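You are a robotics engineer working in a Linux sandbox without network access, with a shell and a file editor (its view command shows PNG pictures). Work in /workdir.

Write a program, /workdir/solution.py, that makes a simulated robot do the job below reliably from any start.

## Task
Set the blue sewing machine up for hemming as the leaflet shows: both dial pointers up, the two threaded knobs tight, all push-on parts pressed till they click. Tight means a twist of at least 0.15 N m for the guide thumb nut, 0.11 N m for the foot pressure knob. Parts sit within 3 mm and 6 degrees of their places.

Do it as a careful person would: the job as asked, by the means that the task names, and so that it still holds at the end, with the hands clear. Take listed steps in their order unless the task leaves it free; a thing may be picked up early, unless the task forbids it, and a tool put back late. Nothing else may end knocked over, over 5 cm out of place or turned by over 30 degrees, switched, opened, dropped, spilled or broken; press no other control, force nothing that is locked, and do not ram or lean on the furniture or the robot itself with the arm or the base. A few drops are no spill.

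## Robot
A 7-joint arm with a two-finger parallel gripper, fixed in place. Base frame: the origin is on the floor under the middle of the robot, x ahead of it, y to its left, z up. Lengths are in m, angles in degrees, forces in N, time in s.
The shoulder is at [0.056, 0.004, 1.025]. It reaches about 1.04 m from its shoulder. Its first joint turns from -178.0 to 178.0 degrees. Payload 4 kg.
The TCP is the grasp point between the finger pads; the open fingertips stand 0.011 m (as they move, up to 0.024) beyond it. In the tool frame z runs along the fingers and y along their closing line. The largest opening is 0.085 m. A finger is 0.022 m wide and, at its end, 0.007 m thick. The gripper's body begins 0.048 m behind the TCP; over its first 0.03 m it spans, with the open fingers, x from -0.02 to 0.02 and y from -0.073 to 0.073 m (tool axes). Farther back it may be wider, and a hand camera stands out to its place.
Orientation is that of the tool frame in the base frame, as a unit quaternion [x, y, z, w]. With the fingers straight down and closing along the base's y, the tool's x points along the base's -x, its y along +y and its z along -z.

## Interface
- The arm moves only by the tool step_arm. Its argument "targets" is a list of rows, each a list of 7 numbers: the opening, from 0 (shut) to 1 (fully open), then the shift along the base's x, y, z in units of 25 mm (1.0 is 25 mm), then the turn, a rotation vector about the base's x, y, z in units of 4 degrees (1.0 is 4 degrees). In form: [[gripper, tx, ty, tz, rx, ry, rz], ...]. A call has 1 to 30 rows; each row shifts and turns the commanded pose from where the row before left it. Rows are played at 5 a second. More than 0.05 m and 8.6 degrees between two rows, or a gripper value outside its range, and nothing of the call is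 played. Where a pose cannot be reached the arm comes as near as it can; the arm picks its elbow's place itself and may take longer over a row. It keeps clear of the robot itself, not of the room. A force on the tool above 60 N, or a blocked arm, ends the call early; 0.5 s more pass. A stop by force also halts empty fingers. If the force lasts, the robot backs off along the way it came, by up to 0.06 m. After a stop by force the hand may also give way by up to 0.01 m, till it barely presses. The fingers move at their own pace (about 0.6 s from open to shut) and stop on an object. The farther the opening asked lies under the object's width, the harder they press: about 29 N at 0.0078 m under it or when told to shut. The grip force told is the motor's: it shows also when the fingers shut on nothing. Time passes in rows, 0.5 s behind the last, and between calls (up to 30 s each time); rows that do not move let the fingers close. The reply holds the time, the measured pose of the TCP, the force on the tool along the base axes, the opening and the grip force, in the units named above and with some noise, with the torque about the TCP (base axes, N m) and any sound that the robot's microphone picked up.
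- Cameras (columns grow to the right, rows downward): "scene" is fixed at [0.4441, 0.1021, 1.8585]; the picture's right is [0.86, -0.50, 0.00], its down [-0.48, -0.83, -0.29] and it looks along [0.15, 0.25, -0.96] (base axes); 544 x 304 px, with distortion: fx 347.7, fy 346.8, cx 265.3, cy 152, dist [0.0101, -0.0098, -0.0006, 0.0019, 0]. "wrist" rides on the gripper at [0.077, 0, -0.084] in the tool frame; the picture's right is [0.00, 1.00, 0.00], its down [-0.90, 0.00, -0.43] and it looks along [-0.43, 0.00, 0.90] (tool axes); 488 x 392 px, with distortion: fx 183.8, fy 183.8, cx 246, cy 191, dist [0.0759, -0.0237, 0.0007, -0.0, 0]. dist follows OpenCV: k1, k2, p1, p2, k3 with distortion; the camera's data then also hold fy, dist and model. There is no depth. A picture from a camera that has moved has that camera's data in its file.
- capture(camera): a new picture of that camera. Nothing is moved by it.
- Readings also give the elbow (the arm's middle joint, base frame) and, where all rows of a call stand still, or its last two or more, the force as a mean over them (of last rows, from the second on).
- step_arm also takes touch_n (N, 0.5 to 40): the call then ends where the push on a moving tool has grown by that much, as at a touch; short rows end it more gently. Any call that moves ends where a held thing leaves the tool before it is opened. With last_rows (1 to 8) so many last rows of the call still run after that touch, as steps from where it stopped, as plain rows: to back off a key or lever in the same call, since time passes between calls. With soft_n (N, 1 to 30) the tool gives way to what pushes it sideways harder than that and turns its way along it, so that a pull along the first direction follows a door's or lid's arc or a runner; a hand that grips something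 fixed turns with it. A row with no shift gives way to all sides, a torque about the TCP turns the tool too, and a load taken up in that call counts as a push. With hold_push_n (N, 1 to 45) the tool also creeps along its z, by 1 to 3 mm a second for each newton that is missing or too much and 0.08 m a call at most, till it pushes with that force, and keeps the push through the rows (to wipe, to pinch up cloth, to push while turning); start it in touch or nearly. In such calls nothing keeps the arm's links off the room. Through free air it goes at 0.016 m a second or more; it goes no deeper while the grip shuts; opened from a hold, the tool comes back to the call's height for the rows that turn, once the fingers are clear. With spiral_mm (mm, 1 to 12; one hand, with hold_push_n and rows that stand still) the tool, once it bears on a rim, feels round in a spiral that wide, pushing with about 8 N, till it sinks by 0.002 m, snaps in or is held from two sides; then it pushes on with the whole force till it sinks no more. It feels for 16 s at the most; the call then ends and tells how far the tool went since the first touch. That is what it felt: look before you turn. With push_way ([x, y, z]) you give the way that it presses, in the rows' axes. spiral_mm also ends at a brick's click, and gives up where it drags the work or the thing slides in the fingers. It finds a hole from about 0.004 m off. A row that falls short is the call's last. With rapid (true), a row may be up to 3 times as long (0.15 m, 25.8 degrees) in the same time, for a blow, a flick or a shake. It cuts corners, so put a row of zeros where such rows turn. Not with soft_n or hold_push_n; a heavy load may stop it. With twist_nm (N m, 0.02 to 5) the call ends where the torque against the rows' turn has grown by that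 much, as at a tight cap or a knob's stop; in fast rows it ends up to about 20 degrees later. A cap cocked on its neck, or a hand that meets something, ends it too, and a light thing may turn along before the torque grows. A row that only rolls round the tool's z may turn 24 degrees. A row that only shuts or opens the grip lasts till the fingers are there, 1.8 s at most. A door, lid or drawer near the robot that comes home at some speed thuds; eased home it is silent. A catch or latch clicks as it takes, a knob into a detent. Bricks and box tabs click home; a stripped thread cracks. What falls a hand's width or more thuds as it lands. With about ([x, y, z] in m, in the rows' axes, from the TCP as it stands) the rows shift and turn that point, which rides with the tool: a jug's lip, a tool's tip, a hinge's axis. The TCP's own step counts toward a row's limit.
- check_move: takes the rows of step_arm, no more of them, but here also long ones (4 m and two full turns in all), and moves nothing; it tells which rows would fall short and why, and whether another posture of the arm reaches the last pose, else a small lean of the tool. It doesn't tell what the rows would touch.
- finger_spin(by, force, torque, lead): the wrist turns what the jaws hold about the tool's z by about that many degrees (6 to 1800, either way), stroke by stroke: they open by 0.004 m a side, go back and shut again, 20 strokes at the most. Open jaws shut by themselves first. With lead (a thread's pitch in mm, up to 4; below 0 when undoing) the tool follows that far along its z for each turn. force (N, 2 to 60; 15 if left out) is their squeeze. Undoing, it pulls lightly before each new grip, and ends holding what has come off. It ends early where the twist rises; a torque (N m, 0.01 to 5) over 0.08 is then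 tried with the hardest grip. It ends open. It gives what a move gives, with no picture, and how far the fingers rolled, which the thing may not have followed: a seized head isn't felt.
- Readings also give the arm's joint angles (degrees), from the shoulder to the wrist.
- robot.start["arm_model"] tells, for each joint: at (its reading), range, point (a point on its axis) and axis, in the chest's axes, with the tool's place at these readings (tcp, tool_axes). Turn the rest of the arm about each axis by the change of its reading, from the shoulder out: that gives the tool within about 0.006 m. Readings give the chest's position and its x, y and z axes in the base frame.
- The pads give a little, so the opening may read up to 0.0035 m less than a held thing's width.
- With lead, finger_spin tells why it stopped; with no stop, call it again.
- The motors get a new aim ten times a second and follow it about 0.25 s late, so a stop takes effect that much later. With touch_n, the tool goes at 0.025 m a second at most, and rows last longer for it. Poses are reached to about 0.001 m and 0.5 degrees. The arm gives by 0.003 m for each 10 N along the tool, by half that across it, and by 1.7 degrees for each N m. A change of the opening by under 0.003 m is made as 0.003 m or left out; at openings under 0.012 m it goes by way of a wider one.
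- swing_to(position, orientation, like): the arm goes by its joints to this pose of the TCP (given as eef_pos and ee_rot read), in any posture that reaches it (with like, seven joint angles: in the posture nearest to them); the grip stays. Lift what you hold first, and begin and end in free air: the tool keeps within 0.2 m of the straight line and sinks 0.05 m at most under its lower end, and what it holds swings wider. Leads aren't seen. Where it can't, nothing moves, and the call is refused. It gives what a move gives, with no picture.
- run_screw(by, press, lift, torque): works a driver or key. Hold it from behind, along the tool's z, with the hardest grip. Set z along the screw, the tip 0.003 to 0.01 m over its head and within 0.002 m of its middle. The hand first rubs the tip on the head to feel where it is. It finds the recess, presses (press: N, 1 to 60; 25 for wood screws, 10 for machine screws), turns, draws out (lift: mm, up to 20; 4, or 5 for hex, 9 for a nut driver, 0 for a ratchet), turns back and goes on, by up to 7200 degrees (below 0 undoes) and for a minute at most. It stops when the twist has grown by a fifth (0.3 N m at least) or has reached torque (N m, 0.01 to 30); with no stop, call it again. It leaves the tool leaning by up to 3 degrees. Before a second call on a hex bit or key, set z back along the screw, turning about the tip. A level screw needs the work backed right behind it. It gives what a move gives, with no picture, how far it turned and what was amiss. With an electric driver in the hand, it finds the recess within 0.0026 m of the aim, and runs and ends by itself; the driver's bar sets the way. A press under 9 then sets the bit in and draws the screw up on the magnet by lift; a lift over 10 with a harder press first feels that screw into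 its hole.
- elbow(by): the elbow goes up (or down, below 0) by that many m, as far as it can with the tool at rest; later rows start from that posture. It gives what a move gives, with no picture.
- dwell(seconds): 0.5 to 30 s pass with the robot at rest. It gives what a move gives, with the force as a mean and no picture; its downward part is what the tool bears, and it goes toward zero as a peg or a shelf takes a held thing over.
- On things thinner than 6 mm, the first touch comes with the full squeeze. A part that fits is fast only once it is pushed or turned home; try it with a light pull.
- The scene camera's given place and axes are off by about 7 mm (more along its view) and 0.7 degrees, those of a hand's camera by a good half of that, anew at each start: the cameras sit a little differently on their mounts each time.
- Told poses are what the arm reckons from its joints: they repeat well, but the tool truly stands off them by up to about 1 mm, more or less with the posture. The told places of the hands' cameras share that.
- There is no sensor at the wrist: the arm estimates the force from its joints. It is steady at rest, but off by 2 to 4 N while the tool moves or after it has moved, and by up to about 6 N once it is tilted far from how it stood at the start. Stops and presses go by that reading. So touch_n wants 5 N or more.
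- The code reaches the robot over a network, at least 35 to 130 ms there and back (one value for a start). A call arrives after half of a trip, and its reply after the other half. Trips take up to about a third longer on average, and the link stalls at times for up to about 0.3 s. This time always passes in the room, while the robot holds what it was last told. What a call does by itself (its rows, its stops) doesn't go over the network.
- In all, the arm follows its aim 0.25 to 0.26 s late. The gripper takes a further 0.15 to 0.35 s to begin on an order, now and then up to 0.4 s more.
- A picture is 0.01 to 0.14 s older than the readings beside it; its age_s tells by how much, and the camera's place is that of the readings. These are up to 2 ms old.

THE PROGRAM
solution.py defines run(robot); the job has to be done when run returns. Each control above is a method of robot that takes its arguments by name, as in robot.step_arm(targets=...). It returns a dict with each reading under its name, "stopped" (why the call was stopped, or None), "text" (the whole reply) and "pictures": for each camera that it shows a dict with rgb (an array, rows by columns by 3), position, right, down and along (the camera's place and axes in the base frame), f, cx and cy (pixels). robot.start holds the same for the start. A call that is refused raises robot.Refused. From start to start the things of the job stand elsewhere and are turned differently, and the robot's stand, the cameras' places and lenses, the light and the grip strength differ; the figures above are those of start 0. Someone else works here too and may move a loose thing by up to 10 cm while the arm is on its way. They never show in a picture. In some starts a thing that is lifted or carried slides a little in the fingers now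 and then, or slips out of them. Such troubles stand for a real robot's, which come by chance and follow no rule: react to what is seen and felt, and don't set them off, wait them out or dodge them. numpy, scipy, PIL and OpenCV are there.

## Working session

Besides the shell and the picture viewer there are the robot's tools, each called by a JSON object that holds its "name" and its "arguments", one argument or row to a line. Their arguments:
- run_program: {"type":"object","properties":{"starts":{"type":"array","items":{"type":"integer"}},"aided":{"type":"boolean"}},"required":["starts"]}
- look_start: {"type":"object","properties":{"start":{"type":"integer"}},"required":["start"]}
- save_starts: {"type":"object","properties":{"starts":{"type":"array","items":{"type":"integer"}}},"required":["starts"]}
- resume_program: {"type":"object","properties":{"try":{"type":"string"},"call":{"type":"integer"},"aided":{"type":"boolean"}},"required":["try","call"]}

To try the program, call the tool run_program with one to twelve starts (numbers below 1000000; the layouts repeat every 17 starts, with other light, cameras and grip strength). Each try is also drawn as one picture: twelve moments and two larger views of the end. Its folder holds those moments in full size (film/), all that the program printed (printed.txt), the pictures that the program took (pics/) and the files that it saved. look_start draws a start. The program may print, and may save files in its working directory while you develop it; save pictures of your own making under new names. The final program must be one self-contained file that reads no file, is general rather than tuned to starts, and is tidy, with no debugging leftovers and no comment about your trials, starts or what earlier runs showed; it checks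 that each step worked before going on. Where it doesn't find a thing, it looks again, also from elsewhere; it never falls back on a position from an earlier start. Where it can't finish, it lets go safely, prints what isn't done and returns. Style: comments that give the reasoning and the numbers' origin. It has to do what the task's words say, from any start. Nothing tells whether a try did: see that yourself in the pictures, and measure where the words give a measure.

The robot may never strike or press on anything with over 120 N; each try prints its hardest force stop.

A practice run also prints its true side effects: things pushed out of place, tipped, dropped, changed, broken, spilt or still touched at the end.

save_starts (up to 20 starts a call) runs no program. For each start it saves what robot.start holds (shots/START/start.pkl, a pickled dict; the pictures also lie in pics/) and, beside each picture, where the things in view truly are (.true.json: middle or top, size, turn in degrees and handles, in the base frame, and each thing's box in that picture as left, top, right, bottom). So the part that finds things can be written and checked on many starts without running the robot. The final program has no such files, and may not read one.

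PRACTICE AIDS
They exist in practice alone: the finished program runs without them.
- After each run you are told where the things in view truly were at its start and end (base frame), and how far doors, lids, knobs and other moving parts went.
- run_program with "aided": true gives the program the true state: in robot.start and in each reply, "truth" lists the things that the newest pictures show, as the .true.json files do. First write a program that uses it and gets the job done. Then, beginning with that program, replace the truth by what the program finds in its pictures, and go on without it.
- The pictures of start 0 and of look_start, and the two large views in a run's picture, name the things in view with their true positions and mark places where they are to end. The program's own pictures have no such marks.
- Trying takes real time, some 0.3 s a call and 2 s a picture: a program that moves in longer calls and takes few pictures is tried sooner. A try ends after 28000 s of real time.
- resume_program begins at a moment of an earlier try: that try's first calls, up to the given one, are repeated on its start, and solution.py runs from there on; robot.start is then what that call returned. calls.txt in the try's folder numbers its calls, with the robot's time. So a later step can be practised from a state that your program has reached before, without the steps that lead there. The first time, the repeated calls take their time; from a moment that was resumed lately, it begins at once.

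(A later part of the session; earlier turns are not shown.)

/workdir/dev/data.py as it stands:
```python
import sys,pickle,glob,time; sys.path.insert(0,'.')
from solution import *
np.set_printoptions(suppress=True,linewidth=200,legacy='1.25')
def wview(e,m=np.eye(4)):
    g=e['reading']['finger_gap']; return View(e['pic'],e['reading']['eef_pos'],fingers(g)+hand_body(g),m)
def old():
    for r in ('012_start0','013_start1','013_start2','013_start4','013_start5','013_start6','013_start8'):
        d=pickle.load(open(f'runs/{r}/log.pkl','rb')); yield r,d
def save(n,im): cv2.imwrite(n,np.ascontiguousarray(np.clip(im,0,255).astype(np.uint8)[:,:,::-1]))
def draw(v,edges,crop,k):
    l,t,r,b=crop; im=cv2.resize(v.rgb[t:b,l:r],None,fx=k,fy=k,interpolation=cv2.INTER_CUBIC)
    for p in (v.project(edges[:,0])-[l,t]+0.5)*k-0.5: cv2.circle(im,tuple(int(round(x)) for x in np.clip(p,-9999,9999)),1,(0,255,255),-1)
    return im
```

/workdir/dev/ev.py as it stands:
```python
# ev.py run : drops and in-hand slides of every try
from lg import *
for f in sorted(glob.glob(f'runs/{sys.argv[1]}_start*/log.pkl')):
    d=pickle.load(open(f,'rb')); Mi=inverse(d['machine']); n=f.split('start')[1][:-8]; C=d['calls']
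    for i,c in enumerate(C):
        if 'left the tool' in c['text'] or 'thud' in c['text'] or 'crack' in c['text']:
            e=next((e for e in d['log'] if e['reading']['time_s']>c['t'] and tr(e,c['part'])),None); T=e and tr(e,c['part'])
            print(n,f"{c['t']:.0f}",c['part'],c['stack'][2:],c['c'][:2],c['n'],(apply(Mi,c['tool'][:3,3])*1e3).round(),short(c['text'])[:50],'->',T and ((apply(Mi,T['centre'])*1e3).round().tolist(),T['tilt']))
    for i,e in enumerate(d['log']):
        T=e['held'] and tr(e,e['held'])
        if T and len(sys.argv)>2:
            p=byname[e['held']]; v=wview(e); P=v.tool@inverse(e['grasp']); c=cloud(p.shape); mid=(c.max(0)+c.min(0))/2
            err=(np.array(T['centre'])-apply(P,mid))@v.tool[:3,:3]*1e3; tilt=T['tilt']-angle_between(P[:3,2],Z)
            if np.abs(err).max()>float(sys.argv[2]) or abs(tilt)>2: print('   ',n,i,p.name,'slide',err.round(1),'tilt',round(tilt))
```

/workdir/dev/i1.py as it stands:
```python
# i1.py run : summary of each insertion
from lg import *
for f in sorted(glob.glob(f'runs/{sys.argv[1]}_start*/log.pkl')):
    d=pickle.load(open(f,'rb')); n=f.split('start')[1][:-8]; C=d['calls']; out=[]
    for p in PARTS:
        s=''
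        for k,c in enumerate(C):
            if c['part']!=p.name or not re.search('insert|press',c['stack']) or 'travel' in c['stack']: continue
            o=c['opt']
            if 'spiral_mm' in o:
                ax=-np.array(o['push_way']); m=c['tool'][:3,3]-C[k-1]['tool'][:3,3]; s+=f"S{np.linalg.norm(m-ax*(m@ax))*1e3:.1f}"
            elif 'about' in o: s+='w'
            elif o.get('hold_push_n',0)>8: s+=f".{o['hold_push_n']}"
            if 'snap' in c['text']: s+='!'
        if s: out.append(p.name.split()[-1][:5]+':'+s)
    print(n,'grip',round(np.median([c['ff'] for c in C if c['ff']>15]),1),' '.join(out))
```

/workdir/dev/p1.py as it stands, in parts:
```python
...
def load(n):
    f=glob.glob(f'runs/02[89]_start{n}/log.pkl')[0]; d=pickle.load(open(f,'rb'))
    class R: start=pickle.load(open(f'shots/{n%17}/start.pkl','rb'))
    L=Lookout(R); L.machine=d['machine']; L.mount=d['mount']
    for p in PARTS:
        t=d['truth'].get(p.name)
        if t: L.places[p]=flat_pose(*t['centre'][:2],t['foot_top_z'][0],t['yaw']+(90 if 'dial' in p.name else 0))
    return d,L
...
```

{"name": "run_program", "arguments": {
  "starts": [34,35,36,37,38,39,40,41,42,43,44,45],
  "aided": true
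}}

```text
start 34: the program ran to its end; ended at 1864 s after 936 calls; force stops 0; side effects: none; picture: runs/034_start34/film.png
truly, at the start (base frame, m): bobbin case middle [0.5, 0.193, 0.747], turned -52.0 degrees; wound bobbin middle [0.316, 0.232, 0.746], turned -114.0 degrees; hem guide middle [0.282, 0.324, 0.748], turned -43.0 degrees; top cover middle [0.442, 0.152, 0.746], turned -45.0 degrees; spool felt middle [0.361, 0.395, 0.754], turned -45.0 degrees; hemming thread spool middle [0.757, 0.159, 0.768], turned -158.0 degrees; bare steel bobbin middle [0.621, 0.072, 0.746], turned 153.0 degrees; bobbin cover middle [0.314, 0.442, 0.758], turned -45.0 degrees; guide thumb nut middle [0.614, 0.414, 0.745], turned -27.0 degrees; stitch dial middle [0.649, 0.008, 0.749], turned -11.0 degrees; length dial middle [0.703, 0.099, 0.749], turned -109.0 degrees; small handwheel middle [0.825, 0.207, 0.751], turned 77.0 degrees; foot pressure knob middle [0.366, 0.284, 0.749], turned -101.0 degrees; thread guide post middle [0.356, 0.491, 0.766], turned -45.0 degrees; tension wheel middle [0.35, 0.156, 0.747], turned 55.0 degrees; spool pin middle [0.406, 0.442, 0.791], turned -45.0 degrees
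truly, at the end (base frame, m): hem guide middle [0.512, 0.271, 0.803], turned -45.0 degrees; top cover middle [0.62, 0.278, 0.951], turned -45.0 degrees; spool felt middle [0.637, 0.262, 0.963], turned -132.0 degrees; hemming thread spool middle [0.637, 0.262, 0.993], turned 98.0 degrees; bare steel bobbin middle [0.682, 0.216, 0.964], turned -28.0 degrees; bobbin cover middle [0.464, 0.322, 0.797], turned 135.0 degrees; guide thumb nut middle [0.513, 0.27, 0.803], turned 60.0 degrees; stitch dial middle [0.635, 0.186, 0.906], turned -45.0 degrees; length dial middle [0.635, 0.186, 0.838], turned -45.0 degrees; small handwheel middle [0.707, 0.187, 0.906], turned 45.0 degrees; foot pressure knob middle [0.517, 0.377, 0.954], turned 5.0 degrees; thread guide post middle [0.555, 0.343, 0.966], turned -44.0 degrees; tension wheel middle [0.588, 0.31, 0.965], turned -124.0 degrees; spool cap middle [0.637, 0.263, 1.029], turned -119.0 degrees
The machine is set up.

start 35: the program ran to its end; ended at 2244 s after 1181 calls; force stops 0; side effects: none; picture: runs/034_start35/film.png
truly, at the start (base frame, m): bobbin case middle [0.272, 0.641, 0.747], turned -111.0 degrees; wound bobbin middle [0.116, 0.405, 0.746], turned -151.0 degrees; hem guide middle [0.061, 0.329, 0.748], turned 165.0 degrees; top cover middle [0.288, 0.307, 0.746], turned -3.0 degrees; spool felt middle [0.12, 0.492, 0.754], turned -12.0 degrees; hemming thread spool middle [0.551, 0.577, 0.768], turned -22.0 degrees; bare steel bobbin middle [0.683, 0.282, 0.746], turned 56.0 degrees; bobbin cover middle [0.056, 0.506, 0.758], turned -12.0 degrees; guide thumb nut middle [0.454, 0.36, 0.745], turned -141.0 degrees; stitch dial middle [0.581, 0.459, 0.749], turned 73.0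 degrees; length dial middle [0.675, 0.444, 0.749], turned 116.0 degrees; small handwheel middle [0.583, 0.664, 0.751], turned -126.0 degrees; foot pressure knob middle [0.356, 0.376, 0.749], turned 166.0 degrees; thread guide post middle [0.064, 0.57, 0.766], turned -12.0 degrees; tension wheel middle [0.538, 0.385, 0.747], turned 67.0 degrees; spool pin middle [0.132, 0.556, 0.791], turned -12.0 degrees
truly, at the end (base frame, m): hem guide middle [0.322, 0.454, 0.803], turned 0.0 degrees; top cover middle [0.392, 0.534, 0.951], turned 0.0 degrees; spool felt middle [0.415, 0.535, 0.963], turned 109.0 degrees; hemming thread spool middle [0.414, 0.535, 0.993], turned 10.0 degrees; bare steel bobbin middle [0.48, 0.535, 0.964], turned 146.0 degrees; bobbin cover middle [0.25, 0.456, 0.797], turned 180.0 degrees; guide thumb nut middle [0.322, 0.454, 0.803], turned -145.0 degrees; stitch dial middle [0.468, 0.481, 0.906], turned 0.0 degrees; length dial middle [0.468, 0.481, 0.838], turned 0.0 degrees; small handwheel middle [0.518, 0.532, 0.906], turned -90.0 degrees; foot pressure knob middle [0.249, 0.532, 0.954], turned 106.0 degrees; thread guide post middle [0.3, 0.535, 0.966], turned -11.0 degrees; tension wheel middle [0.347, 0.535, 0.965], turned -23.0 degrees; spool cap middle [0.415, 0.535, 1.029], turned 127.0 degrees
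wound bobbin: it slipped out of the fingers
foot pressure knob: row 1 steps farther than a row can; nothing moved
hemming thread spool: it slipped out of the fingers
hemming thread spool: something lies where it was to be put down
hemming thread spool: something lies where it was to be put down
hemming thread spool: something lies where it was to be put down
hemming thread spool: something lies where it was to be put down
hemming thread spool: it has shifted
The machine is set up.

start 36: the program ran to its end; ended at 1718 s after 871 calls; force stops 0; side effects: none; picture: runs/034_start36/film.png
truly, at the start (base frame, m): bobbin case middle [0.676, -0.115, 0.747], turned 28.0 degrees; wound bobbin middle [0.265, -0.351, 0.746], turned 118.0 degrees; hem guide middle [0.536, -0.086, 0.748], turned -107.0 degrees; top cover middle [0.202, -0.288, 0.746], turned -133.0 degrees; spool felt middle [0.593, -0.306, 0.754], turned -113.0 degrees; hemming thread spool middle [0.288, -0.68, 0.768], turned -70.0 degrees; bare steel bobbin middle [0.191, -0.53, 0.746], turned -46.0 degrees; bobbin cover middle [0.619, -0.245, 0.758], turned -113.0 degrees; guide thumb nut middle [0.31, -0.15, 0.745], turned 120.0 degrees; stitch dial middle [0.279, -0.585, 0.749], turned -37.0 degrees; length dial middle [0.105, -0.58, 0.749], turned 4.0 degrees; small handwheel middle [0.483, -0.543, 0.751], turned -65.0 degrees; foot pressure knob middle [0.122, -0.492, 0.749], turned 117.0 degrees; thread guide post middle [0.681, -0.266, 0.766], turned -113.0 degrees; tension wheel middle [0.31, -0.296, 0.747], turned -70.0 degrees; spool pin middle [0.653, -0.331, 0.791], turned -113.0 degrees
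truly, at the end (base frame, m): hem guide middle [0.377, -0.335, 0.803], turned -135.0 degrees; top cover middle [0.385, -0.443, 0.951], turned -135.0 degrees; spool felt middle [0.368, -0.459, 0.963], turned -53.0 degrees; hemming thread spool middle [0.367, -0.461, 0.993], turned -76.0 degrees; bare steel bobbin middle [0.321, -0.506, 0.964], turned -136.0 degrees; bobbin cover middle [0.428, -0.287, 0.797], turned -135.0 degrees; guide thumb nut middle [0.376, -0.337, 0.803], turned -2.0 degrees; stitch dial middle [0.292, -0.459, 0.906], turned -135.0 degrees; length dial middle [0.292, -0.459, 0.838], turned -135.0 degrees; small handwheel middle [0.293, -0.53, 0.906], turned -45.0 degrees; foot pressure knob middle [0.483, -0.34, 0.954], turned -55.0 degrees; thread guide post middle [0.449, -0.378, 0.966], turned -113.0 degrees; tension wheel middle [0.416, -0.412, 0.965], turned 34.0 degrees; spool cap middle [0.368, -0.46, 1.029], turned -147.0 degrees
length dial: it was not where it had been seen
The machine is set up.

start 37: the program ran to its end; ended at 1704 s after 860 calls; force stops 0; side effects: none; picture: runs/034_start37/film.png
truly, at the start (base frame, m): bobbin case middle [0.31, 0.59, 0.747], turned 103.0 degrees; wound bobbin middle [0.671, 0.384, 0.746], turned -95.0 degrees; hem guide middle [0.247, 0.33, 0.748], turned -177.0 degrees; top cover middle [0.442, 0.152, 0.746], turned -45.0 degrees; spool felt middle [0.396, 0.41, 0.754], turned -25.0 degrees; hemming thread spool middle [0.576, 0.067, 0.768], turned -87.0 degrees; bare steel bobbin middle [0.584, 0.001, 0.746], turned 144.0 degrees; bobbin cover middle [0.336, 0.438, 0.758], turned -25.0 degrees; guide thumb nut middle [0.402, 0.103, 0.745], turned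 -134.0 degrees; stitch dial middle [0.85, 0.134, 0.749], turned 105.0 degrees; length dial middle [0.693, 0.025, 0.749], turned -65.0 degrees; small handwheel middle [0.803, 0.308, 0.751], turned 106.0 degrees; foot pressure knob middle [0.375, 0.288, 0.749], turned -31.0 degrees; thread guide post middle [0.359, 0.499, 0.766], turned -25.0 degrees; tension wheel middle [0.735, 0.071, 0.747], turned -157.0 degrees; spool pin middle [0.423, 0.469, 0.791], turned -25.0 degrees
truly, at the end (base frame, m): hem guide middle [0.512, 0.271, 0.803], turned -45.0 degrees; top cover middle [0.62, 0.279, 0.951], turned -45.0 degrees; spool felt middle [0.637, 0.262, 0.963], turned 95.0 degrees; hemming thread spool middle [0.637, 0.261, 0.993], turned 123.0 degrees; bare steel bobbin middle [0.682, 0.216, 0.964], turned -35.0 degrees; bobbin cover middle [0.464, 0.322, 0.797], turned 135.0 degrees; guide thumb nut middle [0.513, 0.27, 0.803], turned 84.0 degrees; stitch dial middle [0.635, 0.186, 0.906], turned -45.0 degrees; length dial middle [0.635, 0.186, 0.838], turned -45.0 degrees; small handwheel middle [0.707, 0.187, 0.906], turned 45.0 degrees; foot pressure knob middle [0.517, 0.377, 0.955], turned -81.0 degrees; thread guide post middle [0.555, 0.343, 0.966], turned -25.0 degrees; tension wheel middle [0.588, 0.31, 0.965], turned 128.0 degrees; spool cap middle [0.636, 0.261, 1.029], turned 69.0 degrees
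The machine is set up.

start 38: the program ran to its end; ended at 1626 s after 882 calls; force stops 0; side effects: none; picture: runs/034_start38/film.png
truly, at the start (base frame, m): bobbin case middle [0.357, 0.036, 0.747], turned -74.0 degrees; wound bobbin middle [0.705, 0.084, 0.746], turned 3.0 degrees; hem guide middle [0.372, -0.049, 0.748], turned 32.0 degrees; top cover middle [0.37, -0.305, 0.746], turned -90.0 degrees; spool felt middle [0.618, -0.098, 0.754], turned -111.0 degrees; hemming thread spool middle [0.406, -0.552, 0.768], turned 69.0 degrees; bare steel bobbin middle [0.31, -0.557, 0.746], turned 123.0 degrees; bobbin cover middle [0.642, -0.036, 0.758], turned -111.0 degrees; guide thumb nut middle [0.537, 0.075, 0.745], turned 44.0 degrees; stitch dial middle [0.489, -0.549, 0.749], turned 83.0 degrees; length dial middle [0.57, -0.58, 0.749], turned 72.0 degrees; small handwheel middle [0.703, -0.485, 0.751], turned 142.0 degrees; foot pressure knob middle [0.431, -0.337, 0.749], turned -24.0 degrees; thread guide post middle [0.704, -0.055, 0.766], turned -111.0 degrees; tension wheel middle [0.383, -0.456, 0.747], turned 70.0 degrees; spool pin middle [0.679, -0.12, 0.791], turned -111.0 degrees
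truly, at the end (base frame, m): hem guide middle [0.504, -0.27, 0.803], turned -90.0 degrees; top cover middle [0.585, -0.341, 0.951], turned -90.0 degrees; spool felt middle [0.585, -0.365, 0.963], turned -4.0 degrees; hemming thread spool middle [0.585, -0.365, 0.993], turned -171.0 degrees; bare steel bobbin middle [0.585, -0.43, 0.964], turned -118.0 degrees; bobbin cover middle [0.506, -0.2, 0.797], turned -90.0 degrees; guide thumb nut middle [0.504, -0.272, 0.803], turned 132.0 degrees; stitch dial middle [0.531, -0.417, 0.906], turned -90.0 degrees; length dial middle [0.529, -0.418, 0.838], turned -90.0 degrees; small handwheel middle [0.582, -0.468, 0.906], turned 180.0 degrees; foot pressure knob middle [0.582, -0.199, 0.954], turned 65.0 degrees; thread guide post middle [0.585, -0.25, 0.966], turned -111.0 degrees; tension wheel middle [0.585, -0.297, 0.965], turned 86.0 degrees; spool cap middle [0.585, -0.365, 1.029], turned 132.0 degrees
bobbin case: the fingers did not get hold of it
The machine is set up.

start 39: the program ran to its end; ended at 1811 s after 941 calls; force stops 1, the hardest at 60 N; side effects: none; picture: runs/034_start39/film.png
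truly, at the start (base frame, m): bobbin case middle [0.613, -0.312, 0.747], turned -133.0 degrees; wound bobbin middle [0.784, -0.088, 0.746], turned -81.0 degrees; hem guide middle [0.563, 0.046, 0.748], turned -35.0 degrees; top cover middle [0.386, -0.063, 0.746], turned -122.0 degrees; spool felt middle [0.636, -0.134, 0.754], turned -154.0 degrees; hemming thread spool middle [0.394, -0.602, 0.768], turned 170.0 degrees; bare steel bobbin middle [0.229, -0.232, 0.746], turned 50.0 degrees; bobbin cover middle [0.696, -0.105, 0.758], turned -154.0 degrees; guide thumb nut middle [0.606, -0.233, 0.745], turned 53.0 degrees; stitch dial middle [0.575, -0.37, 0.749], turned 71.0 degrees; length dial middle [0.154, -0.316, 0.749], turned -87.0 degrees; small handwheel middle [0.237, -0.457, 0.751], turned -140.0 degrees; foot pressure knob middle [0.498, -0.438, 0.749], turned 65.0 degrees; thread guide post middle [0.729, -0.161, 0.766], turned -154.0 degrees; tension wheel middle [0.257, -0.356, 0.747], turned 153.0 degrees; spool pin middle [0.666, -0.192, 0.791], turned -154.0 degrees
truly, at the end (base frame, m): hem guide middle [0.447, -0.194, 0.803], turned -135.0 degrees; top cover middle [0.455, -0.301, 0.951], turned -135.0 degrees; hemming thread spool middle [0.438, -0.319, 0.993], turned 170.0 degrees; bare steel bobbin middle [0.392, -0.365, 0.964], turned 169.0 degrees; bobbin cover middle [0.499, -0.146, 0.797], turned -135.0 degrees; guide thumb nut middle [0.447, -0.195, 0.803], turned -103.0 degrees; stitch dial middle [0.363, -0.317, 0.906], turned -135.0 degrees; length dial middle [0.363, -0.317, 0.838], turned -135.0 degrees; small handwheel middle [0.363, -0.389, 0.906], turned -45.0 degrees; foot pressure knob middle [0.554, -0.199, 0.954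], turned 65.0 degrees; thread guide post middle [0.52, -0.237, 0.966], turned -155.0 degrees; tension wheel middle [0.486, -0.27, 0.965], turned 77.0 degrees; spool cap middle [0.438, -0.319, 1.029], turned -81.0 degrees
guide thumb nut: the hand met something on its way
tension wheel: the fingers did not get hold of it
The machine is set up.

start 40: the program ran to its end; ended at 1968 s after 1012 calls; force stops 0; side effects: none; picture: runs/034_start40/film.png
truly, at the start (base frame, m): bobbin case middle [0.274, 0.448, 0.747], turned 118.0 degrees; wound bobbin middle [0.681, 0.261, 0.746], turned -21.0 degrees; hem guide middle [0.431, 0.646, 0.748], turned 38.0 degrees; top cover middle [0.31, 0.237, 0.746], turned 80.0 degrees; spool felt middle [0.495, 0.468, 0.754], turned -108.0 degrees; hemming thread spool middle [0.69, 0.042, 0.768], turned 95.0 degrees; bare steel bobbin middle [0.587, 0.006, 0.746], turned -147.0 degrees; bobbin cover middle [0.515, 0.531, 0.758], turned -108.0 degrees; guide thumb nut middle [0.639, 0.342, 0.745], turned 153.0 degrees; stitch dial middle [0.486, 0.014, 0.749], turned 146.0 degrees; length dial middle [0.352, 0.029, 0.749], turned -136.0 degrees; small handwheel middle [0.437, -0.071, 0.751], turned -43.0 degrees; foot pressure knob middle [0.339, -0.036, 0.749], turned 170.0 degrees; thread guide post middle [0.578, 0.516, 0.766], turned -108.0 degrees; tension wheel middle [0.389, 0.148, 0.747], turned 107.0 degrees; spool cap middle [0.649, 0.211, 0.747], turned -101.0 degrees
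truly, at the end (base frame, m): hem guide middle [0.453, 0.28, 0.803], turned -90.0 degrees; top cover middle [0.535, 0.209, 0.951], turned -90.0 degrees; hemming thread spool middle [0.535, 0.185, 0.993], turned 34.0 degrees; bare steel bobbin middle [0.535, 0.12, 0.964], turned 63.0 degrees; bobbin cover middle [0.456, 0.35, 0.797], turned -90.0 degrees; guide thumb nut middle [0.454, 0.278, 0.803], turned -14.0 degrees; stitch dial middle [0.481, 0.133, 0.906], turned -90.0 degrees; length dial middle [0.479, 0.133, 0.838], turned -90.0 degrees; small handwheel middle [0.532, 0.082, 0.906], turned -180.0 degrees; foot pressure knob middle [0.532, 0.351, 0.954], turned -69.0 degrees; thread guide post middle [0.535, 0.3, 0.966], turned -108.0 degrees; tension wheel middle [0.535, 0.253, 0.965], turned 16.0 degrees; spool cap middle [0.535, 0.185, 1.029], turned 48.0 degrees; leaflet middle [0.884, 0.31, 1.043], turned -90.0 degrees
top cover: it slipped out of the fingers
spool pin: it slipped out of the fingers
hemming thread spool: it slipped out of the fingers
The machine is set up.

start 41: the program ran to its end; ended at 1869 s after 966 calls; force stops 0; side effects: none; picture: runs/034_start41/film.png
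truly, at the start (base frame, m): bobbin case middle [0.484, 0.52, 0.747], turned 119.0 degrees; wound bobbin middle [0.162, 0.487, 0.746], turned 167.0 degrees; hem guide middle [0.203, 0.309, 0.748], turned 153.0 degrees; top cover middle [0.406, 0.183, 0.746], turned -45.0 degrees; spool felt middle [0.309, 0.464, 0.754], turned -38.0 degrees; hemming thread spool middle [0.71, 0.284, 0.768], turned 80.0 degrees; bare steel bobbin middle [0.493, 0.019, 0.746], turned -33.0 degrees; bobbin cover middle [0.257, 0.505, 0.758], turned -38.0 degrees; guide thumb nut middle [0.165, 0.565, 0.745], turned 51.0 degrees; stitch dial middle [0.63, 0.393, 0.749], turned 70.0 degrees; length dial middle [0.673, 0.202, 0.749], turned 150.0 degrees; small handwheel middle [0.532, 0.075, 0.751], turned 38.0 degrees; foot pressure knob middle [0.61, 0.023, 0.749], turned -5.0 degrees; thread guide post middle [0.293, 0.559, 0.766], turned -38.0 degrees; tension wheel middle [0.608, 0.156, 0.747], turned 153.0 degrees; spool pin middle [0.348, 0.516, 0.791], turned -38.0 degrees
truly, at the end (base frame, m): bobbin case middle [0.358, 0.358, 0.783], turned 168.0 degrees; wound bobbin middle [0.358, 0.357, 0.784], turned -154.0 degrees; hem guide middle [0.407, 0.307, 0.803], turned -46.0 degrees; top cover middle [0.514, 0.314, 0.951], turned -45.0 degrees; spool felt middle [0.53, 0.296, 0.963], turned -112.0 degrees; hemming thread spool middle [0.531, 0.296, 0.993], turned 80.0 degrees; bare steel bobbin middle [0.576, 0.251, 0.964], turned -33.0 degrees; bobbin cover middle [0.279, 0.273, 0.746], turned 129.0 degrees; guide thumb nut middle [0.407, 0.305, 0.803], turned 153.0 degrees; stitch dial middle [0.529, 0.222, 0.906], turned -45.0 degrees; length dial middle [0.529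, 0.222, 0.838], turned -45.0 degrees; small handwheel middle [0.601, 0.222, 0.906], turned -135.0 degrees; foot pressure knob middle [0.411, 0.412, 0.954], turned 25.0 degrees; thread guide post middle [0.449, 0.378, 0.966], turned -38.0 degrees; tension wheel middle [0.482, 0.345, 0.965], turned 60.0 degrees; spool cap middle [0.531, 0.297, 1.029], turned -173.0 degrees
wound bobbin: the fingers did not get hold of it
bobbin cover: it slipped out of the fingers
bobbin cover: the hand cannot get at it
bobbin cover: the hand cannot get at it
bobbin cover: the hand cannot get at it
bobbin cover: the hand cannot get at it
bobbin cover: the hand cannot get at it
bobbin cover: the hand cannot get at it
bobbin cover: the hand cannot get at it
FAILED bobbin cover
spool cap: it slipped out of the fingers
The machine is set up.

start 42: the program ran to its end; ended at 1732 s after 949 calls; force stops 0; side effects: none; picture: runs/034_start42/film.png
truly, at the start (base frame, m): bobbin case middle [0.381, -0.681, 0.747], turned 180.0 degrees; wound bobbin middle [0.462, -0.387, 0.746], turned 131.0 degrees; hem guide middle [0.63, -0.437, 0.748], turned 10.0 degrees; top cover middle [0.245, -0.32, 0.746], turned -180.0 degrees; spool felt middle [0.465, -0.472, 0.754], turned -174.0 degrees; hemming thread spool middle [-0.017, -0.566, 0.768], turned -101.0 degrees; bare steel bobbin middle [0.037, -0.281, 0.746], turned -10.0 degrees; bobbin cover middle [0.53, -0.465, 0.758], turned -174.0 degrees; guide thumb nut middle [0.472, -0.24, 0.745], turned -114.0 degrees; stitch dial middle [0.066, -0.469, 0.749], turned -95.0 degrees; length dial middle [0.095, -0.657, 0.749], turned 30.0 degrees; small handwheel middle [-0.01, -0.49, 0.751], turned -103.0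 degrees; foot pressure knob middle [0.038, -0.374, 0.749], turned -53.0 degrees; thread guide post middle [0.542, -0.529, 0.766], turned -174.0 degrees; tension wheel middle [0.26, -0.379, 0.747], turned -38.0 degrees; spool pin middle [0.473, -0.537, 0.791], turned -174.0 degrees
truly, at the end (base frame, m): hem guide middle [0.279, -0.453, 0.803], turned -180.0 degrees; top cover middle [0.209, -0.535, 0.951], turned 180.0 degrees; spool felt middle [0.185, -0.535, 0.963], turned -23.0 degrees; hemming thread spool middle [0.185, -0.536, 0.993], turned 49.0 degrees; bare steel bobbin middle [0.12, -0.535, 0.964], turned 80.0 degrees; bobbin cover middle [0.35, -0.456, 0.797], turned 180.0 degrees; guide thumb nut middle [0.278, -0.454, 0.803], turned -58.0 degrees; stitch dial middle [0.133, -0.481, 0.906], turned -180.0 degrees; length dial middle [0.133, -0.481, 0.838], turned 180.0 degrees; small handwheel middle [0.082, -0.532, 0.906], turned 90.0 degrees; foot pressure knob middle [0.351, -0.532, 0.954], turned -33.0 degrees; thread guide post middle [0.3, -0.535, 0.966], turned -173.0 degrees; tension wheel middle [0.253, -0.535, 0.965], turned -112.0 degrees; spool cap middle [0.185, -0.535, 1.029], turned 93.0 degrees
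The machine is set up.

start 43: the program ran to its end; ended at 2037 s after 1039 calls; force stops 0; side effects: none; picture: runs/034_start43/film.png
truly, at the start (base frame, m): bobbin case middle [0.741, 0.134, 0.747], turned 91.0 degrees; wound bobbin middle [0.467, 0.485, 0.746], turned -142.0 degrees; hem guide middle [0.396, 0.387, 0.748], turned -65.0 degrees; top cover middle [0.426, 0.208, 0.746], turned -94.0 degrees; spool felt middle [0.547, 0.424, 0.754], turned -96.0 degrees; hemming thread spool middle [0.412, 0.045, 0.768], turned 12.0 degrees; bare steel bobbin middle [0.669, -0.02, 0.746], turned 42.0 degrees; bobbin cover middle [0.554, 0.49, 0.758], turned -96.0 degrees; guide thumb nut middle [0.35, 0.487, 0.745], turned 101.0 degrees; stitch dial middle [0.333, 0.225, 0.749], turned -5.0 degrees; length dial middle [0.398, -0.049, 0.749], turned 168.0 degrees; small handwheel middle [0.592, -0.029, 0.751], turned 11.0 degrees; foot pressure knob middle [0.336, -0.022, 0.749], turned 171.0 degrees; thread guide post middle [0.619, 0.487, 0.766], turned -96.0 degrees; tension wheel middle [0.465, -0.111, 0.747], turned -144.0 degrees; spool pin middle [0.611, 0.418, 0.791], turned -96.0 degrees
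truly, at the end (base frame, m): hem guide middle [0.503, 0.23, 0.803], turned -90.0 degrees; top cover middle [0.585, 0.159, 0.951], turned -90.0 degrees; hemming thread spool middle [0.585, 0.136, 0.993], turned 12.0 degrees; bare steel bobbin middle [0.585, 0.07, 0.964], turned -139.0 degrees; bobbin cover middle [0.506, 0.3, 0.797], turned -90.0 degrees; guide thumb nut middle [0.504, 0.228, 0.803], turned 156.0 degrees; stitch dial middle [0.531, 0.083, 0.906], turned -90.0 degrees; length dial middle [0.531, 0.083, 0.838], turned -90.0 degrees; small handwheel middle [0.582, 0.032, 0.906], turned 180.0 degrees; foot pressure knob middle [0.582, 0.301, 0.954], turned -84.0 degrees; thread guide post middle [0.585, 0.25, 0.966], turned -51.0 degrees; tension wheel middle [0.585, 0.203, 0.965], turned -129.0 degrees; spool cap middle [0.585, 0.135, 1.029], turned -165.0 degrees
small handwheel: it slipped out of the fingers
spool pin: it slipped out of the fingers
spool pin: the fingers did not get hold of it
The machine is set up.

start 44: the program ran to its end; ended at 407 s after 213 calls; force stops 0; side effects: none; picture: runs/034_start44/film.png
truly, at the start (base frame, m): bobbin case middle [0.088, 0.564, 0.747], turned 23.0 degrees; wound bobbin middle [0.23, 0.834, 0.746], turned -99.0 degrees; hem guide middle [0.058, 0.742, 0.748], turned -74.0 degrees; top cover middle [0.264, 0.419, 0.746], turned -27.0 degrees; spool felt middle [0.199, 0.603, 0.754], turned -28.0 degrees; hemming thread spool middle [0.508, 0.606, 0.768], turned 4.0 degrees; bare steel bobbin middle [0.593, 0.442, 0.746], turned 121.0 degrees; bobbin cover middle [0.141, 0.634, 0.758], turned -28.0 degrees; guide thumb nut middle [0.125, 0.515, 0.745], turned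 -48.0 degrees; stitch dial middle [0.527, 0.388, 0.751], turned 138.0 degrees; length dial middle [0.44, 0.209, 0.749], turned -92.0 degrees; small handwheel middle [0.629, 0.378, 0.751], turned -67.0 degrees; foot pressure knob middle [0.424, 0.321, 0.749], turned -126.0 degrees; thread guide post middle [0.167, 0.694, 0.766], turned -28.0 degrees; tension wheel middle [0.601, 0.543, 0.747], turned -64.0 degrees; spool pin middle [0.229, 0.661, 0.791], turned -28.0 degrees
truly, at the end (base frame, m): hem guide middle [0.545, 0.253, 0.748], turned -92.0 degrees; top cover middle [0.264, 0.419, 0.746], turned -27.0 degrees; spool felt middle [0.199, 0.603, 0.754], turned -28.0 degrees; hemming thread spool middle [0.508, 0.606, 0.768], turned 4.0 degrees; bare steel bobbin middle [0.593, 0.442, 0.746], turned 121.0 degrees; bobbin cover middle [0.287, 0.57, 0.797], turned -45.0 degrees; guide thumb nut middle [0.125, 0.515, 0.745], turned -48.0 degrees; stitch dial middle [0.527, 0.388, 0.751], turned 138.0 degrees; length dial middle [0.44, 0.209, 0.749], turned -92.0 degrees; small handwheel middle [0.629, 0.378, 0.751], turned -67.0 degrees; foot pressure knob middle [0.424, 0.321, 0.749], turned -126.0 degrees; thread guide post middle [0.167, 0.694, 0.766], turned -28.0 degrees; tension wheel middle [0.601, 0.543, 0.747], turned -64.0 degrees; spool pin middle [0.229, 0.661, 0.791], turned -28.0 degrees; spool cap middle [0.639, 0.492, 0.747], turned -152.0 degrees
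hem guide: the arm met something on its way
hem guide level)[..., k], -1, kernel[..., k],
           ~~~^^^^^^^^^^^^^^^^^^^^^^^^^^^^^^^^^^^^^^^^^^^^^^^^^^^^^^^^^^^^
                            borderType=cv2.BORDER_CONSTANT) for k in (0, 1))
                            ^^^^^^^^^^^^^^^^^^^^^^^^^^^^^^^^^^^^^^^^^^^^^^^^
  File "solution.py", line 1152, in <genexpr>
    fit += sum(cv2.filter2D(self.field(level)[..., k], -1, kernel[..., k],
                            ~~~~~~~~~~~~~~~~~^^^^^^^^
IndexError: index 1 is out of bounds for axis 0 with size 1

start 45: the program ran to its end; ended at 1691 s after 893 calls; force stops 0; side effects: none; picture: runs/034_start45/film.png
truly, at the start (base frame, m): bobbin case middle [0.502, 0.185, 0.747], turned 24.0 degrees; wound bobbin middle [0.542, 0.479, 0.746], turned -17.0 degrees; hem guide middle [0.239, 0.44, 0.748], turned 74.0 degrees; top cover middle [0.448, 0.119, 0.746], turned -41.0 degrees; spool felt middle [0.419, 0.448, 0.754], turned -46.0 degrees; hemming thread spool middle [0.708, 0.406, 0.768], turned 116.0 degrees; bare steel bobbin middle [0.803, 0.08, 0.746], turned -129.0 degrees; bobbin cover middle [0.373, 0.496, 0.758], turned -46.0 degrees; guide thumb nut middle [0.152, 0.362, 0.745], turned -32.0 degrees; stitch dial middle [0.698, -0.006, 0.749], turned -147.0 degrees; length dial middle [0.647, -0.067, 0.749], turned -76.0 degrees; small handwheel middle [0.676, 0.102, 0.751], turned -47.0 degrees; foot pressure knob middle [0.568, 0.104, 0.749], turned 47.0 degrees; thread guide post middle [0.416, 0.544, 0.766], turned -46.0 degrees; tension wheel middle [0.56, 0.008, 0.747], turned 48.0 degrees; spool pin middle [0.465, 0.494, 0.791], turned -46.0 degrees
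truly, at the end (base frame, m): hem guide middle [0.512, 0.271, 0.803], turned -45.0 degrees; top cover middle [0.62, 0.279, 0.951], turned -45.0 degrees; spool felt middle [0.637, 0.262, 0.963], turned 58.0 degrees; hemming thread spool middle [0.637, 0.262, 0.993], turned 101.0 degrees; bare steel bobbin middle [0.683, 0.216, 0.964], turned -145.0 degrees; bobbin cover middle [0.464, 0.322, 0.797], turned -45.0 degrees; guide thumb nut middle [0.513, 0.27, 0.803], turned 69.0 degrees; stitch dial middle [0.635, 0.186, 0.906], turned -45.0 degrees; length dial middle [0.635, 0.186, 0.838], turned -45.0 degrees; small handwheel middle [0.707, 0.187, 0.906], turned -135.0 degrees; foot pressure knob middle [0.517, 0.377, 0.954], turned -27.0 degrees; thread guide post middle [0.555, 0.343, 0.966], turned -46.0 degrees; tension wheel middle [0.588, 0.31, 0.965], turned 63.0 degrees; spool cap middle [0.637, 0.262, 1.029], turned 72.0 degrees
foot pressure knob: row 1 steps farther than a row can; nothing moved
The machine is set up.
```

```bash
cd /workdir && export OMP_NUM_THREADS=1 OPENBLAS_NUM_THREADS=1; cat > dev/no.py <<'EOF'
# no.py run [starts] : notes of each try, short
from lg import *
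for f in sorted(glob.glob(f'runs/{sys.argv[1]}_start*/log.pkl')):
    n=f.split('start')[1][:-8]
    if len(sys.argv)>2 and n not in sys.argv[2:]: continue
    d=pickle.load(open(f,'rb')); out=[]; last=None
    for l in d['lines']:
        w=l.split()
        if w[1] in('HEIGHT','TURN'):
            k=' '.join(w[2:-1]); out.append((f"| {k.split()[-1] if k!='wound bobbin' else 'bob'} " if k!=last else '')+w[-1]); last=k
        elif w[1]!='REFUSED': out.append('\n   '+l[:90]); last=None
    print(n,f"g{np.median([c['ff'] for c in d['calls'] if c['ff']>15]):.0f}",' '.join(out))
EOF
python3 dev/no.py 034; python3 dev/ev.py 034; python3 dev/i1.py 034
```

```text
34 g29 | case -0.5 | bob -0.5 | guide -0.2 | nut 5.7 0.1 -0.3 -0.2 | dial -1.3 | dial 2.5 | cover -0.5 | knob 6.1 0.1 0.0
35 g36 | case 0.6 
   213 TROUBLE wound bobbin it slipped out of the fingers 
   233 SIGHT wound bobbin 3 [-150. -160.    0.] t0 s0.85 | bob 0.4 | guide 3.4 2.7 3.0 2.0 | nut 6.4 0.4 0.6 | dial 1.4 
   874 DIAL clicked -20.0 | dial 1.2 | cover 0.2 | knob 6.6 0.9 0.6 
   1706 TROUBLE hemming thread spool it slipped out of the fingers 
   1727 SIGHT hemming thread spool 3 [ 170. -127.   15.] t90 s0.36 
   1858 SIGHT hemming thread spool 18 [ 169. -131.   15.] t90 s0.44 
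   1962 TROUBLE hemming thread spool something lies where it was to be put down 
   2026 TROUBLE hemming thread spool something lies where it was to be put down 
   2081 TROUBLE hemming thread spool it has shifted 
   2137 SIGHT hemming thread spool 3 [  55. -244.    0.] t0 s0.89
36 g26 | case -0.0 | bob -0.3 | guide 2.1 | nut 5.9 -0.1 -0.2 
   749 TROUBLE length dial it was not where it had been seen 
   774 SIGHT length dial 3 [ 269. -181.    0.] t0 s0.54 | dial 7.4 
   852 DIAL clicked 15.0 | dial 1.1 | cover -0.4 | knob 5.7 0.1 -0.1
37 g40 | case 0.1 | bob -0.3 | guide 0.0 | nut 6.1 0.4 0.1 | dial -0.2 | dial 1.5 | cover -0.2 | knob 6.3 0.5 1.1
38 g28 
   145 TROUBLE bobbin case the fingers did not get hold of it 
   165 SIGHT bobbin case 3 [-443. -184.    0.] t0 s0.82 | case -0.5 | bob -0.5 | guide 2.0 | nut 5.5 -0.0 -0.3 | dial -0.3 | dial 0.5 | cover -0.5 | knob 6.0 -0.1 -0.1
39 g42 | case -0.3 | bob -0.3 | guide 3.3 1.4 
   389 TROUBLE guide thumb nut the hand met something on its way | nut 5.6 0.0 -0.4 -0.4 | dial 3.7 | dial -1.7 | cover -0.6 | knob 5.9 0.0 -0.1 
   1493 TROUBLE tension wheel the fingers did not get hold of it 
   1518 SIGHT tension wheel 3 [245. -33.   0.] t0 s0.65
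40 g28 | case -0.2 | bob -0.1 | guide 2.4 | nut 5.8 -0.2 -0.3 | dial -0.9 
   854 DIAL clicked 17.5 | dial -0.8 
   977 TROUBLE top cover it slipped out of the fingers 
   999 SIGHT top cover 3 [ -30. -221.    0.] t0 s0.93 | cover -0.5 | knob 6.2 -0.1 -0.0 
   1579 TROUBLE spool pin it slipped out of the fingers 
   1598 SIGHT spool pin 3 [-270. -103.   10.] t96 s0.59 
   1755 TROUBLE hemming thread spool it slipped out of the fingers 
   1782 SIGHT hemming thread spool 3 [282.  88.  15.] t90 s0.45 
   1860 SIGHT hemming thread spool 3 [261.  29.   0.] t0 s0.94
41 g32 | case -0.0 
   213 TROUBLE wound bobbin the fingers did not get hold of it 
   233 SIGHT wound bobbin 3 [-316. -180.    0.] t0 s0.92 | bob -0.1 
   320 TROUBLE bobbin cover it slipped out of the fingers 
   343 SIGHT bobbin cover 3 [-185.   15.    0.] t0 s0.63 
   404 TROUBLE bobbin cover the hand cannot get at it 
   404 TROUBLE bobbin cover the hand cannot get at it 
   404 TROUBLE bobbin cover the hand cannot get at it 
   404 TROUBLE bobbin cover the hand cannot get at it 
   404 TROUBLE bobbin cover the hand cannot get at it 
   404 TROUBLE bobbin cover the hand cannot get at it 
   404 TROUBLE bobbin cover the hand cannot get at it | guide 0.2 | nut 6.0 0.0 0.1 | dial -1.8 | dial 1.4 | cover -0.1 | knob 6.3 0.3 -0.0 
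   1796 TROUBLE spool cap it slipped out of the fingers 
   1819 SIGHT spool cap 3 [257. 178.   0.] t0 s0.85
42 g32 | case -0.3 | bob -0.5 | guide 2.5 | nut 5.7 0.3 -0.1 -0.1 | dial -4.3 
   864 DIAL clicked 20.0 | dial 3.3 | cover -0.3 | knob 6.0 -0.0 -0.0
43 g30 | case 0.4 | bob 0.2 | guide 2.1 | nut 6.5 0.7 0.5 | dial -2.9 | dial 1.5 
   886 TROUBLE small handwheel it slipped out of the fingers 
   918 SIGHT small handwheel 3 [190.   7.   0.] t0 s0.73 | cover 0.4 | knob 6.6 0.8 0.9 
   1606 TROUBLE spool pin it slipped out of the fingers 
   1629 SIGHT spool pin 3 [-214.   44.   29.] t96 s0.46 
   1681 TROUBLE spool pin the fingers did not get hold of it 
   1709 SIGHT spool pin 3 [-184. -117.   65.] t96 s0.33 
   1820 SIGHT spool pin 17 [ 135. -192.   10.] t96 s0.56
44 g26 | case -0.7 | bob -0.8 
   387 TROUBLE hem guide the arm met something on its way
45 g36 | case 0.0 | bob 0.1 | guide 0.1 | nut 6.2 0.2 0.2 | dial -0.2 | dial 0.5 | cover 0.1 | knob 6.6 0.5 0.2 0.3
35 212 wound bobbin insert/travel sw 0 [-128. -195.  116.] stopped: the held thing left the tool -> ([-149.0, -160.0, 7.0], 0)
35 1357 foot pressure knob screw/wind st 12 [-159.   10.  239.] stop 12: the held thing left the tool -> ([-144.0, -3.0, 215.0], 0)
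35 1366 foot pressure knob screw/wind st 12 [-163.    5.  238.] stop 11: the held thing left the tool -> ([-144.0, -3.0, 215.0], 0)
35 1393 foot pressure knob screw/wind st 12 [-159.   10.  240.] stop 12: the held thing left the tool -> ([-144.0, -3.0, 215.0], 0)
35 1402 foot pressure knob screw/wind st 12 [-160.    9.  239.] stop 12: the held thing left the tool -> ([-144.0, -3.0, 215.0], 0)
35 1410 foot pressure knob screw/wind st 12 [-163.    5.  238.] stop 11: the held thing left the tool -> ([-144.0, -3.0, 215.0], 0)
35 1418 foot pressure knob screw/wind st 12 [-164.   -2.  238.] stop 8: the held thing left the tool -> ([-144.0, -3.0, 215.0], 0)
35 1705 hemming thread spool make_way/put_down/travel sw 0 [ 161. -164.  117.] stopped: the held thing left the tool -> ([179.0, -105.0, 17.0], 90)
38 1284 foot pressure knob screw/wind st 12 [-160.   10.  238.] stop 12: the held thing left the tool -> ([-143.0, -3.0, 214.0], 0)
38 1293 foot pressure knob screw/wind st 12 [-161.    9.  238.] stop 12: the held thing left the tool -> ([-143.0, -3.0, 214.0], 0)
38 1301 foot pressure knob screw/wind st 12 [-163.    4.  238.] stop 10: the held thing left the tool -> ([-143.0, -3.0, 214.0], 0)
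39 1410 foot pressure knob screw/wind st 12 [-163.   -9.  240.] stops so far: 1, the hardest at 60 N stop 12: the  -> ([-143.0, -3.0, 214.0], 0)
39 1419 foot pressure knob screw/wind st 12 [-163.   -0.  240.] stops so far: 1, the hardest at 60 N stop 12: the  -> ([-143.0, -3.0, 214.0], 0)
40 975 top cover pick st 3 [ -58. -220.   78.] stop 3: the held thing left the tool -> ([-30.0, -221.0, 6.0], 0)
40 1403 foot pressure knob screw/wind st 12 [-164.   -1.  238.] stop 12: the held thing left the tool -> ([-143.0, -2.0, 214.0], 0)
40 1578 spool pin insert/travel sw 0 [-273. -102.  132.] stopped: the held thing left the tool -> ([-256.0, -145.0, 6.0], 95)
40 1754 hemming thread spool insert/travel st 2 [166. 156. 158.] stop 2: the held thing left the tool -> ([258.0, 102.0, 16.0], 90)
41 319 bobbin cover insert/travel sw 0 [-142. -111.  205.] heard: thud stopped: the held thing left the tool -> ([-138.0, -194.0, 6.0], 180)
41 1795 spool cap insert/travel sw 0 [256. 177. 135.] heard: thud stopped: the held thing left the tool -> None
42 1409 foot pressure knob screw/wind st 12 [-162.  -12.  236.] stop 6: the held thing left the tool -> ([-143.0, -3.0, 214.0], 0)
43 884 small handwheel pick st 3 [192.   6.  82.] stop 3: the held thing left the tool -> ([191.0, 7.0, 12.0], 0)
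43 1605 spool pin insert/travel sw 0 [-44. -51. 339.] heard: thud stopped: the held thing left the tool -> ([180.0, -196.0, 7.0], 95)
45 1253 foot pressure knob screw/wind st 12 [-159.   10.  240.] stop 12: the held thing left the tool -> ([-143.0, -3.0, 215.0], 0)
45 1262 foot pressure knob screw/wind st 12 [-164.    4.  239.] stop 11: the held thing left the tool -> ([-143.0, -3.0, 215.0], 0)
45 1270 foot pressure knob screw/wind st 12 [-164.    1.  238.] stop 9: the held thing left the tool -> ([-143.0, -3.0, 215.0], 0)
45 1308 foot pressure knob screw/wind st 12 [-160.   10.  239.] stop 12: the held thing left the tool -> ([-143.0, -3.0, 215.0], 0)
45 1316 foot pressure knob screw/wind st 12 [-162.    6.  239.] stop 11: the held thing left the tool -> ([-143.0, -3.0, 215.0], 0)
34 grip 28.6 cover:.12.20.27! dial:.12.20! dial:.12.20! handw:.12.20.27! knob:S0.4 post:.12.20! wheel:.12.20! pin:S1.0! spool:S1.9 cap:S0.4!
35 grip 35.5 cover:.12.20! guide:S8.3S13.7S7.2 dial:.12.20.27w.27w.27! dial:S1.4! handw:.12.20.27! cover:S1.3 post:.12.20! wheel:.12.20! pin:.12.20! cap:.12.20!
36 grip 26.4 cover:S1.5! dial:.12.20.27w.27w.27w.27w.27! dial:S0.9! handw:.12.20.27! post:.12.20! wheel:.12! pin:.12.20! cap:.12!
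37 grip 40.5 cover:.12.20! dial:S5.1S0.8! dial:.12.20! handw:.12.20! post:.12.20! wheel:.12! pin:.12.20! cap:.12!
38 grip 28.5 cover:.12.20! dial:.12.20! dial:.12.20.27! handw:.12.20! cover:S1.6 post:.12.20! wheel:.12! pin:.12.20! cap:.12!
39 grip 42.5 cover:.12.20! guide:S5.2 nut:S1.8 dial:.12.20! dial:.12.20.27! handw:.12.20! cover:S0.9 post:.12.20! wheel:! pin:.12.20! cap:.12!
40 grip 27.5 cover:.12.20! dial:.12.20.27w.27w.27w.27! dial:.12.20.27! handw:.12.20.27! cover:S1.4 post:.12.20! wheel:.12! pin:.12.20! cap:.12!
41 grip 31.5 guide:S1.2wwwS2.3wwwS1.6www dial:.12.20.27! dial:.12.20.27! handw:.12.20.27! post:.12.20! wheel:.12.20! pin:.12.20! felt:S2.7 cap:.12.20!
42 grip 32.4 cover:.12.20! dial:S0.4.12.20.27w.27w.27! dial:.12.20! handw:.12.20! cover:S2.1www post:.12.20! wheel:.12! pin:.12.20! cap:.12!
43 grip 30.5 cover:.12.20! dial:.12.20.27! dial:S1.2! handw:.12.20.27! cover:S1.9 post:.12.20! wheel:.12! pin:.12! cap:.12!
44 grip 26.1 cover:.12.20.27!
45 grip 36.5 cover:.12.20! dial:.12.20! dial:.12.20! handw:.12.20.27! knob:S0.6 post:.12.20! wheel:.12! pin:.12.20! cap:.12!
```

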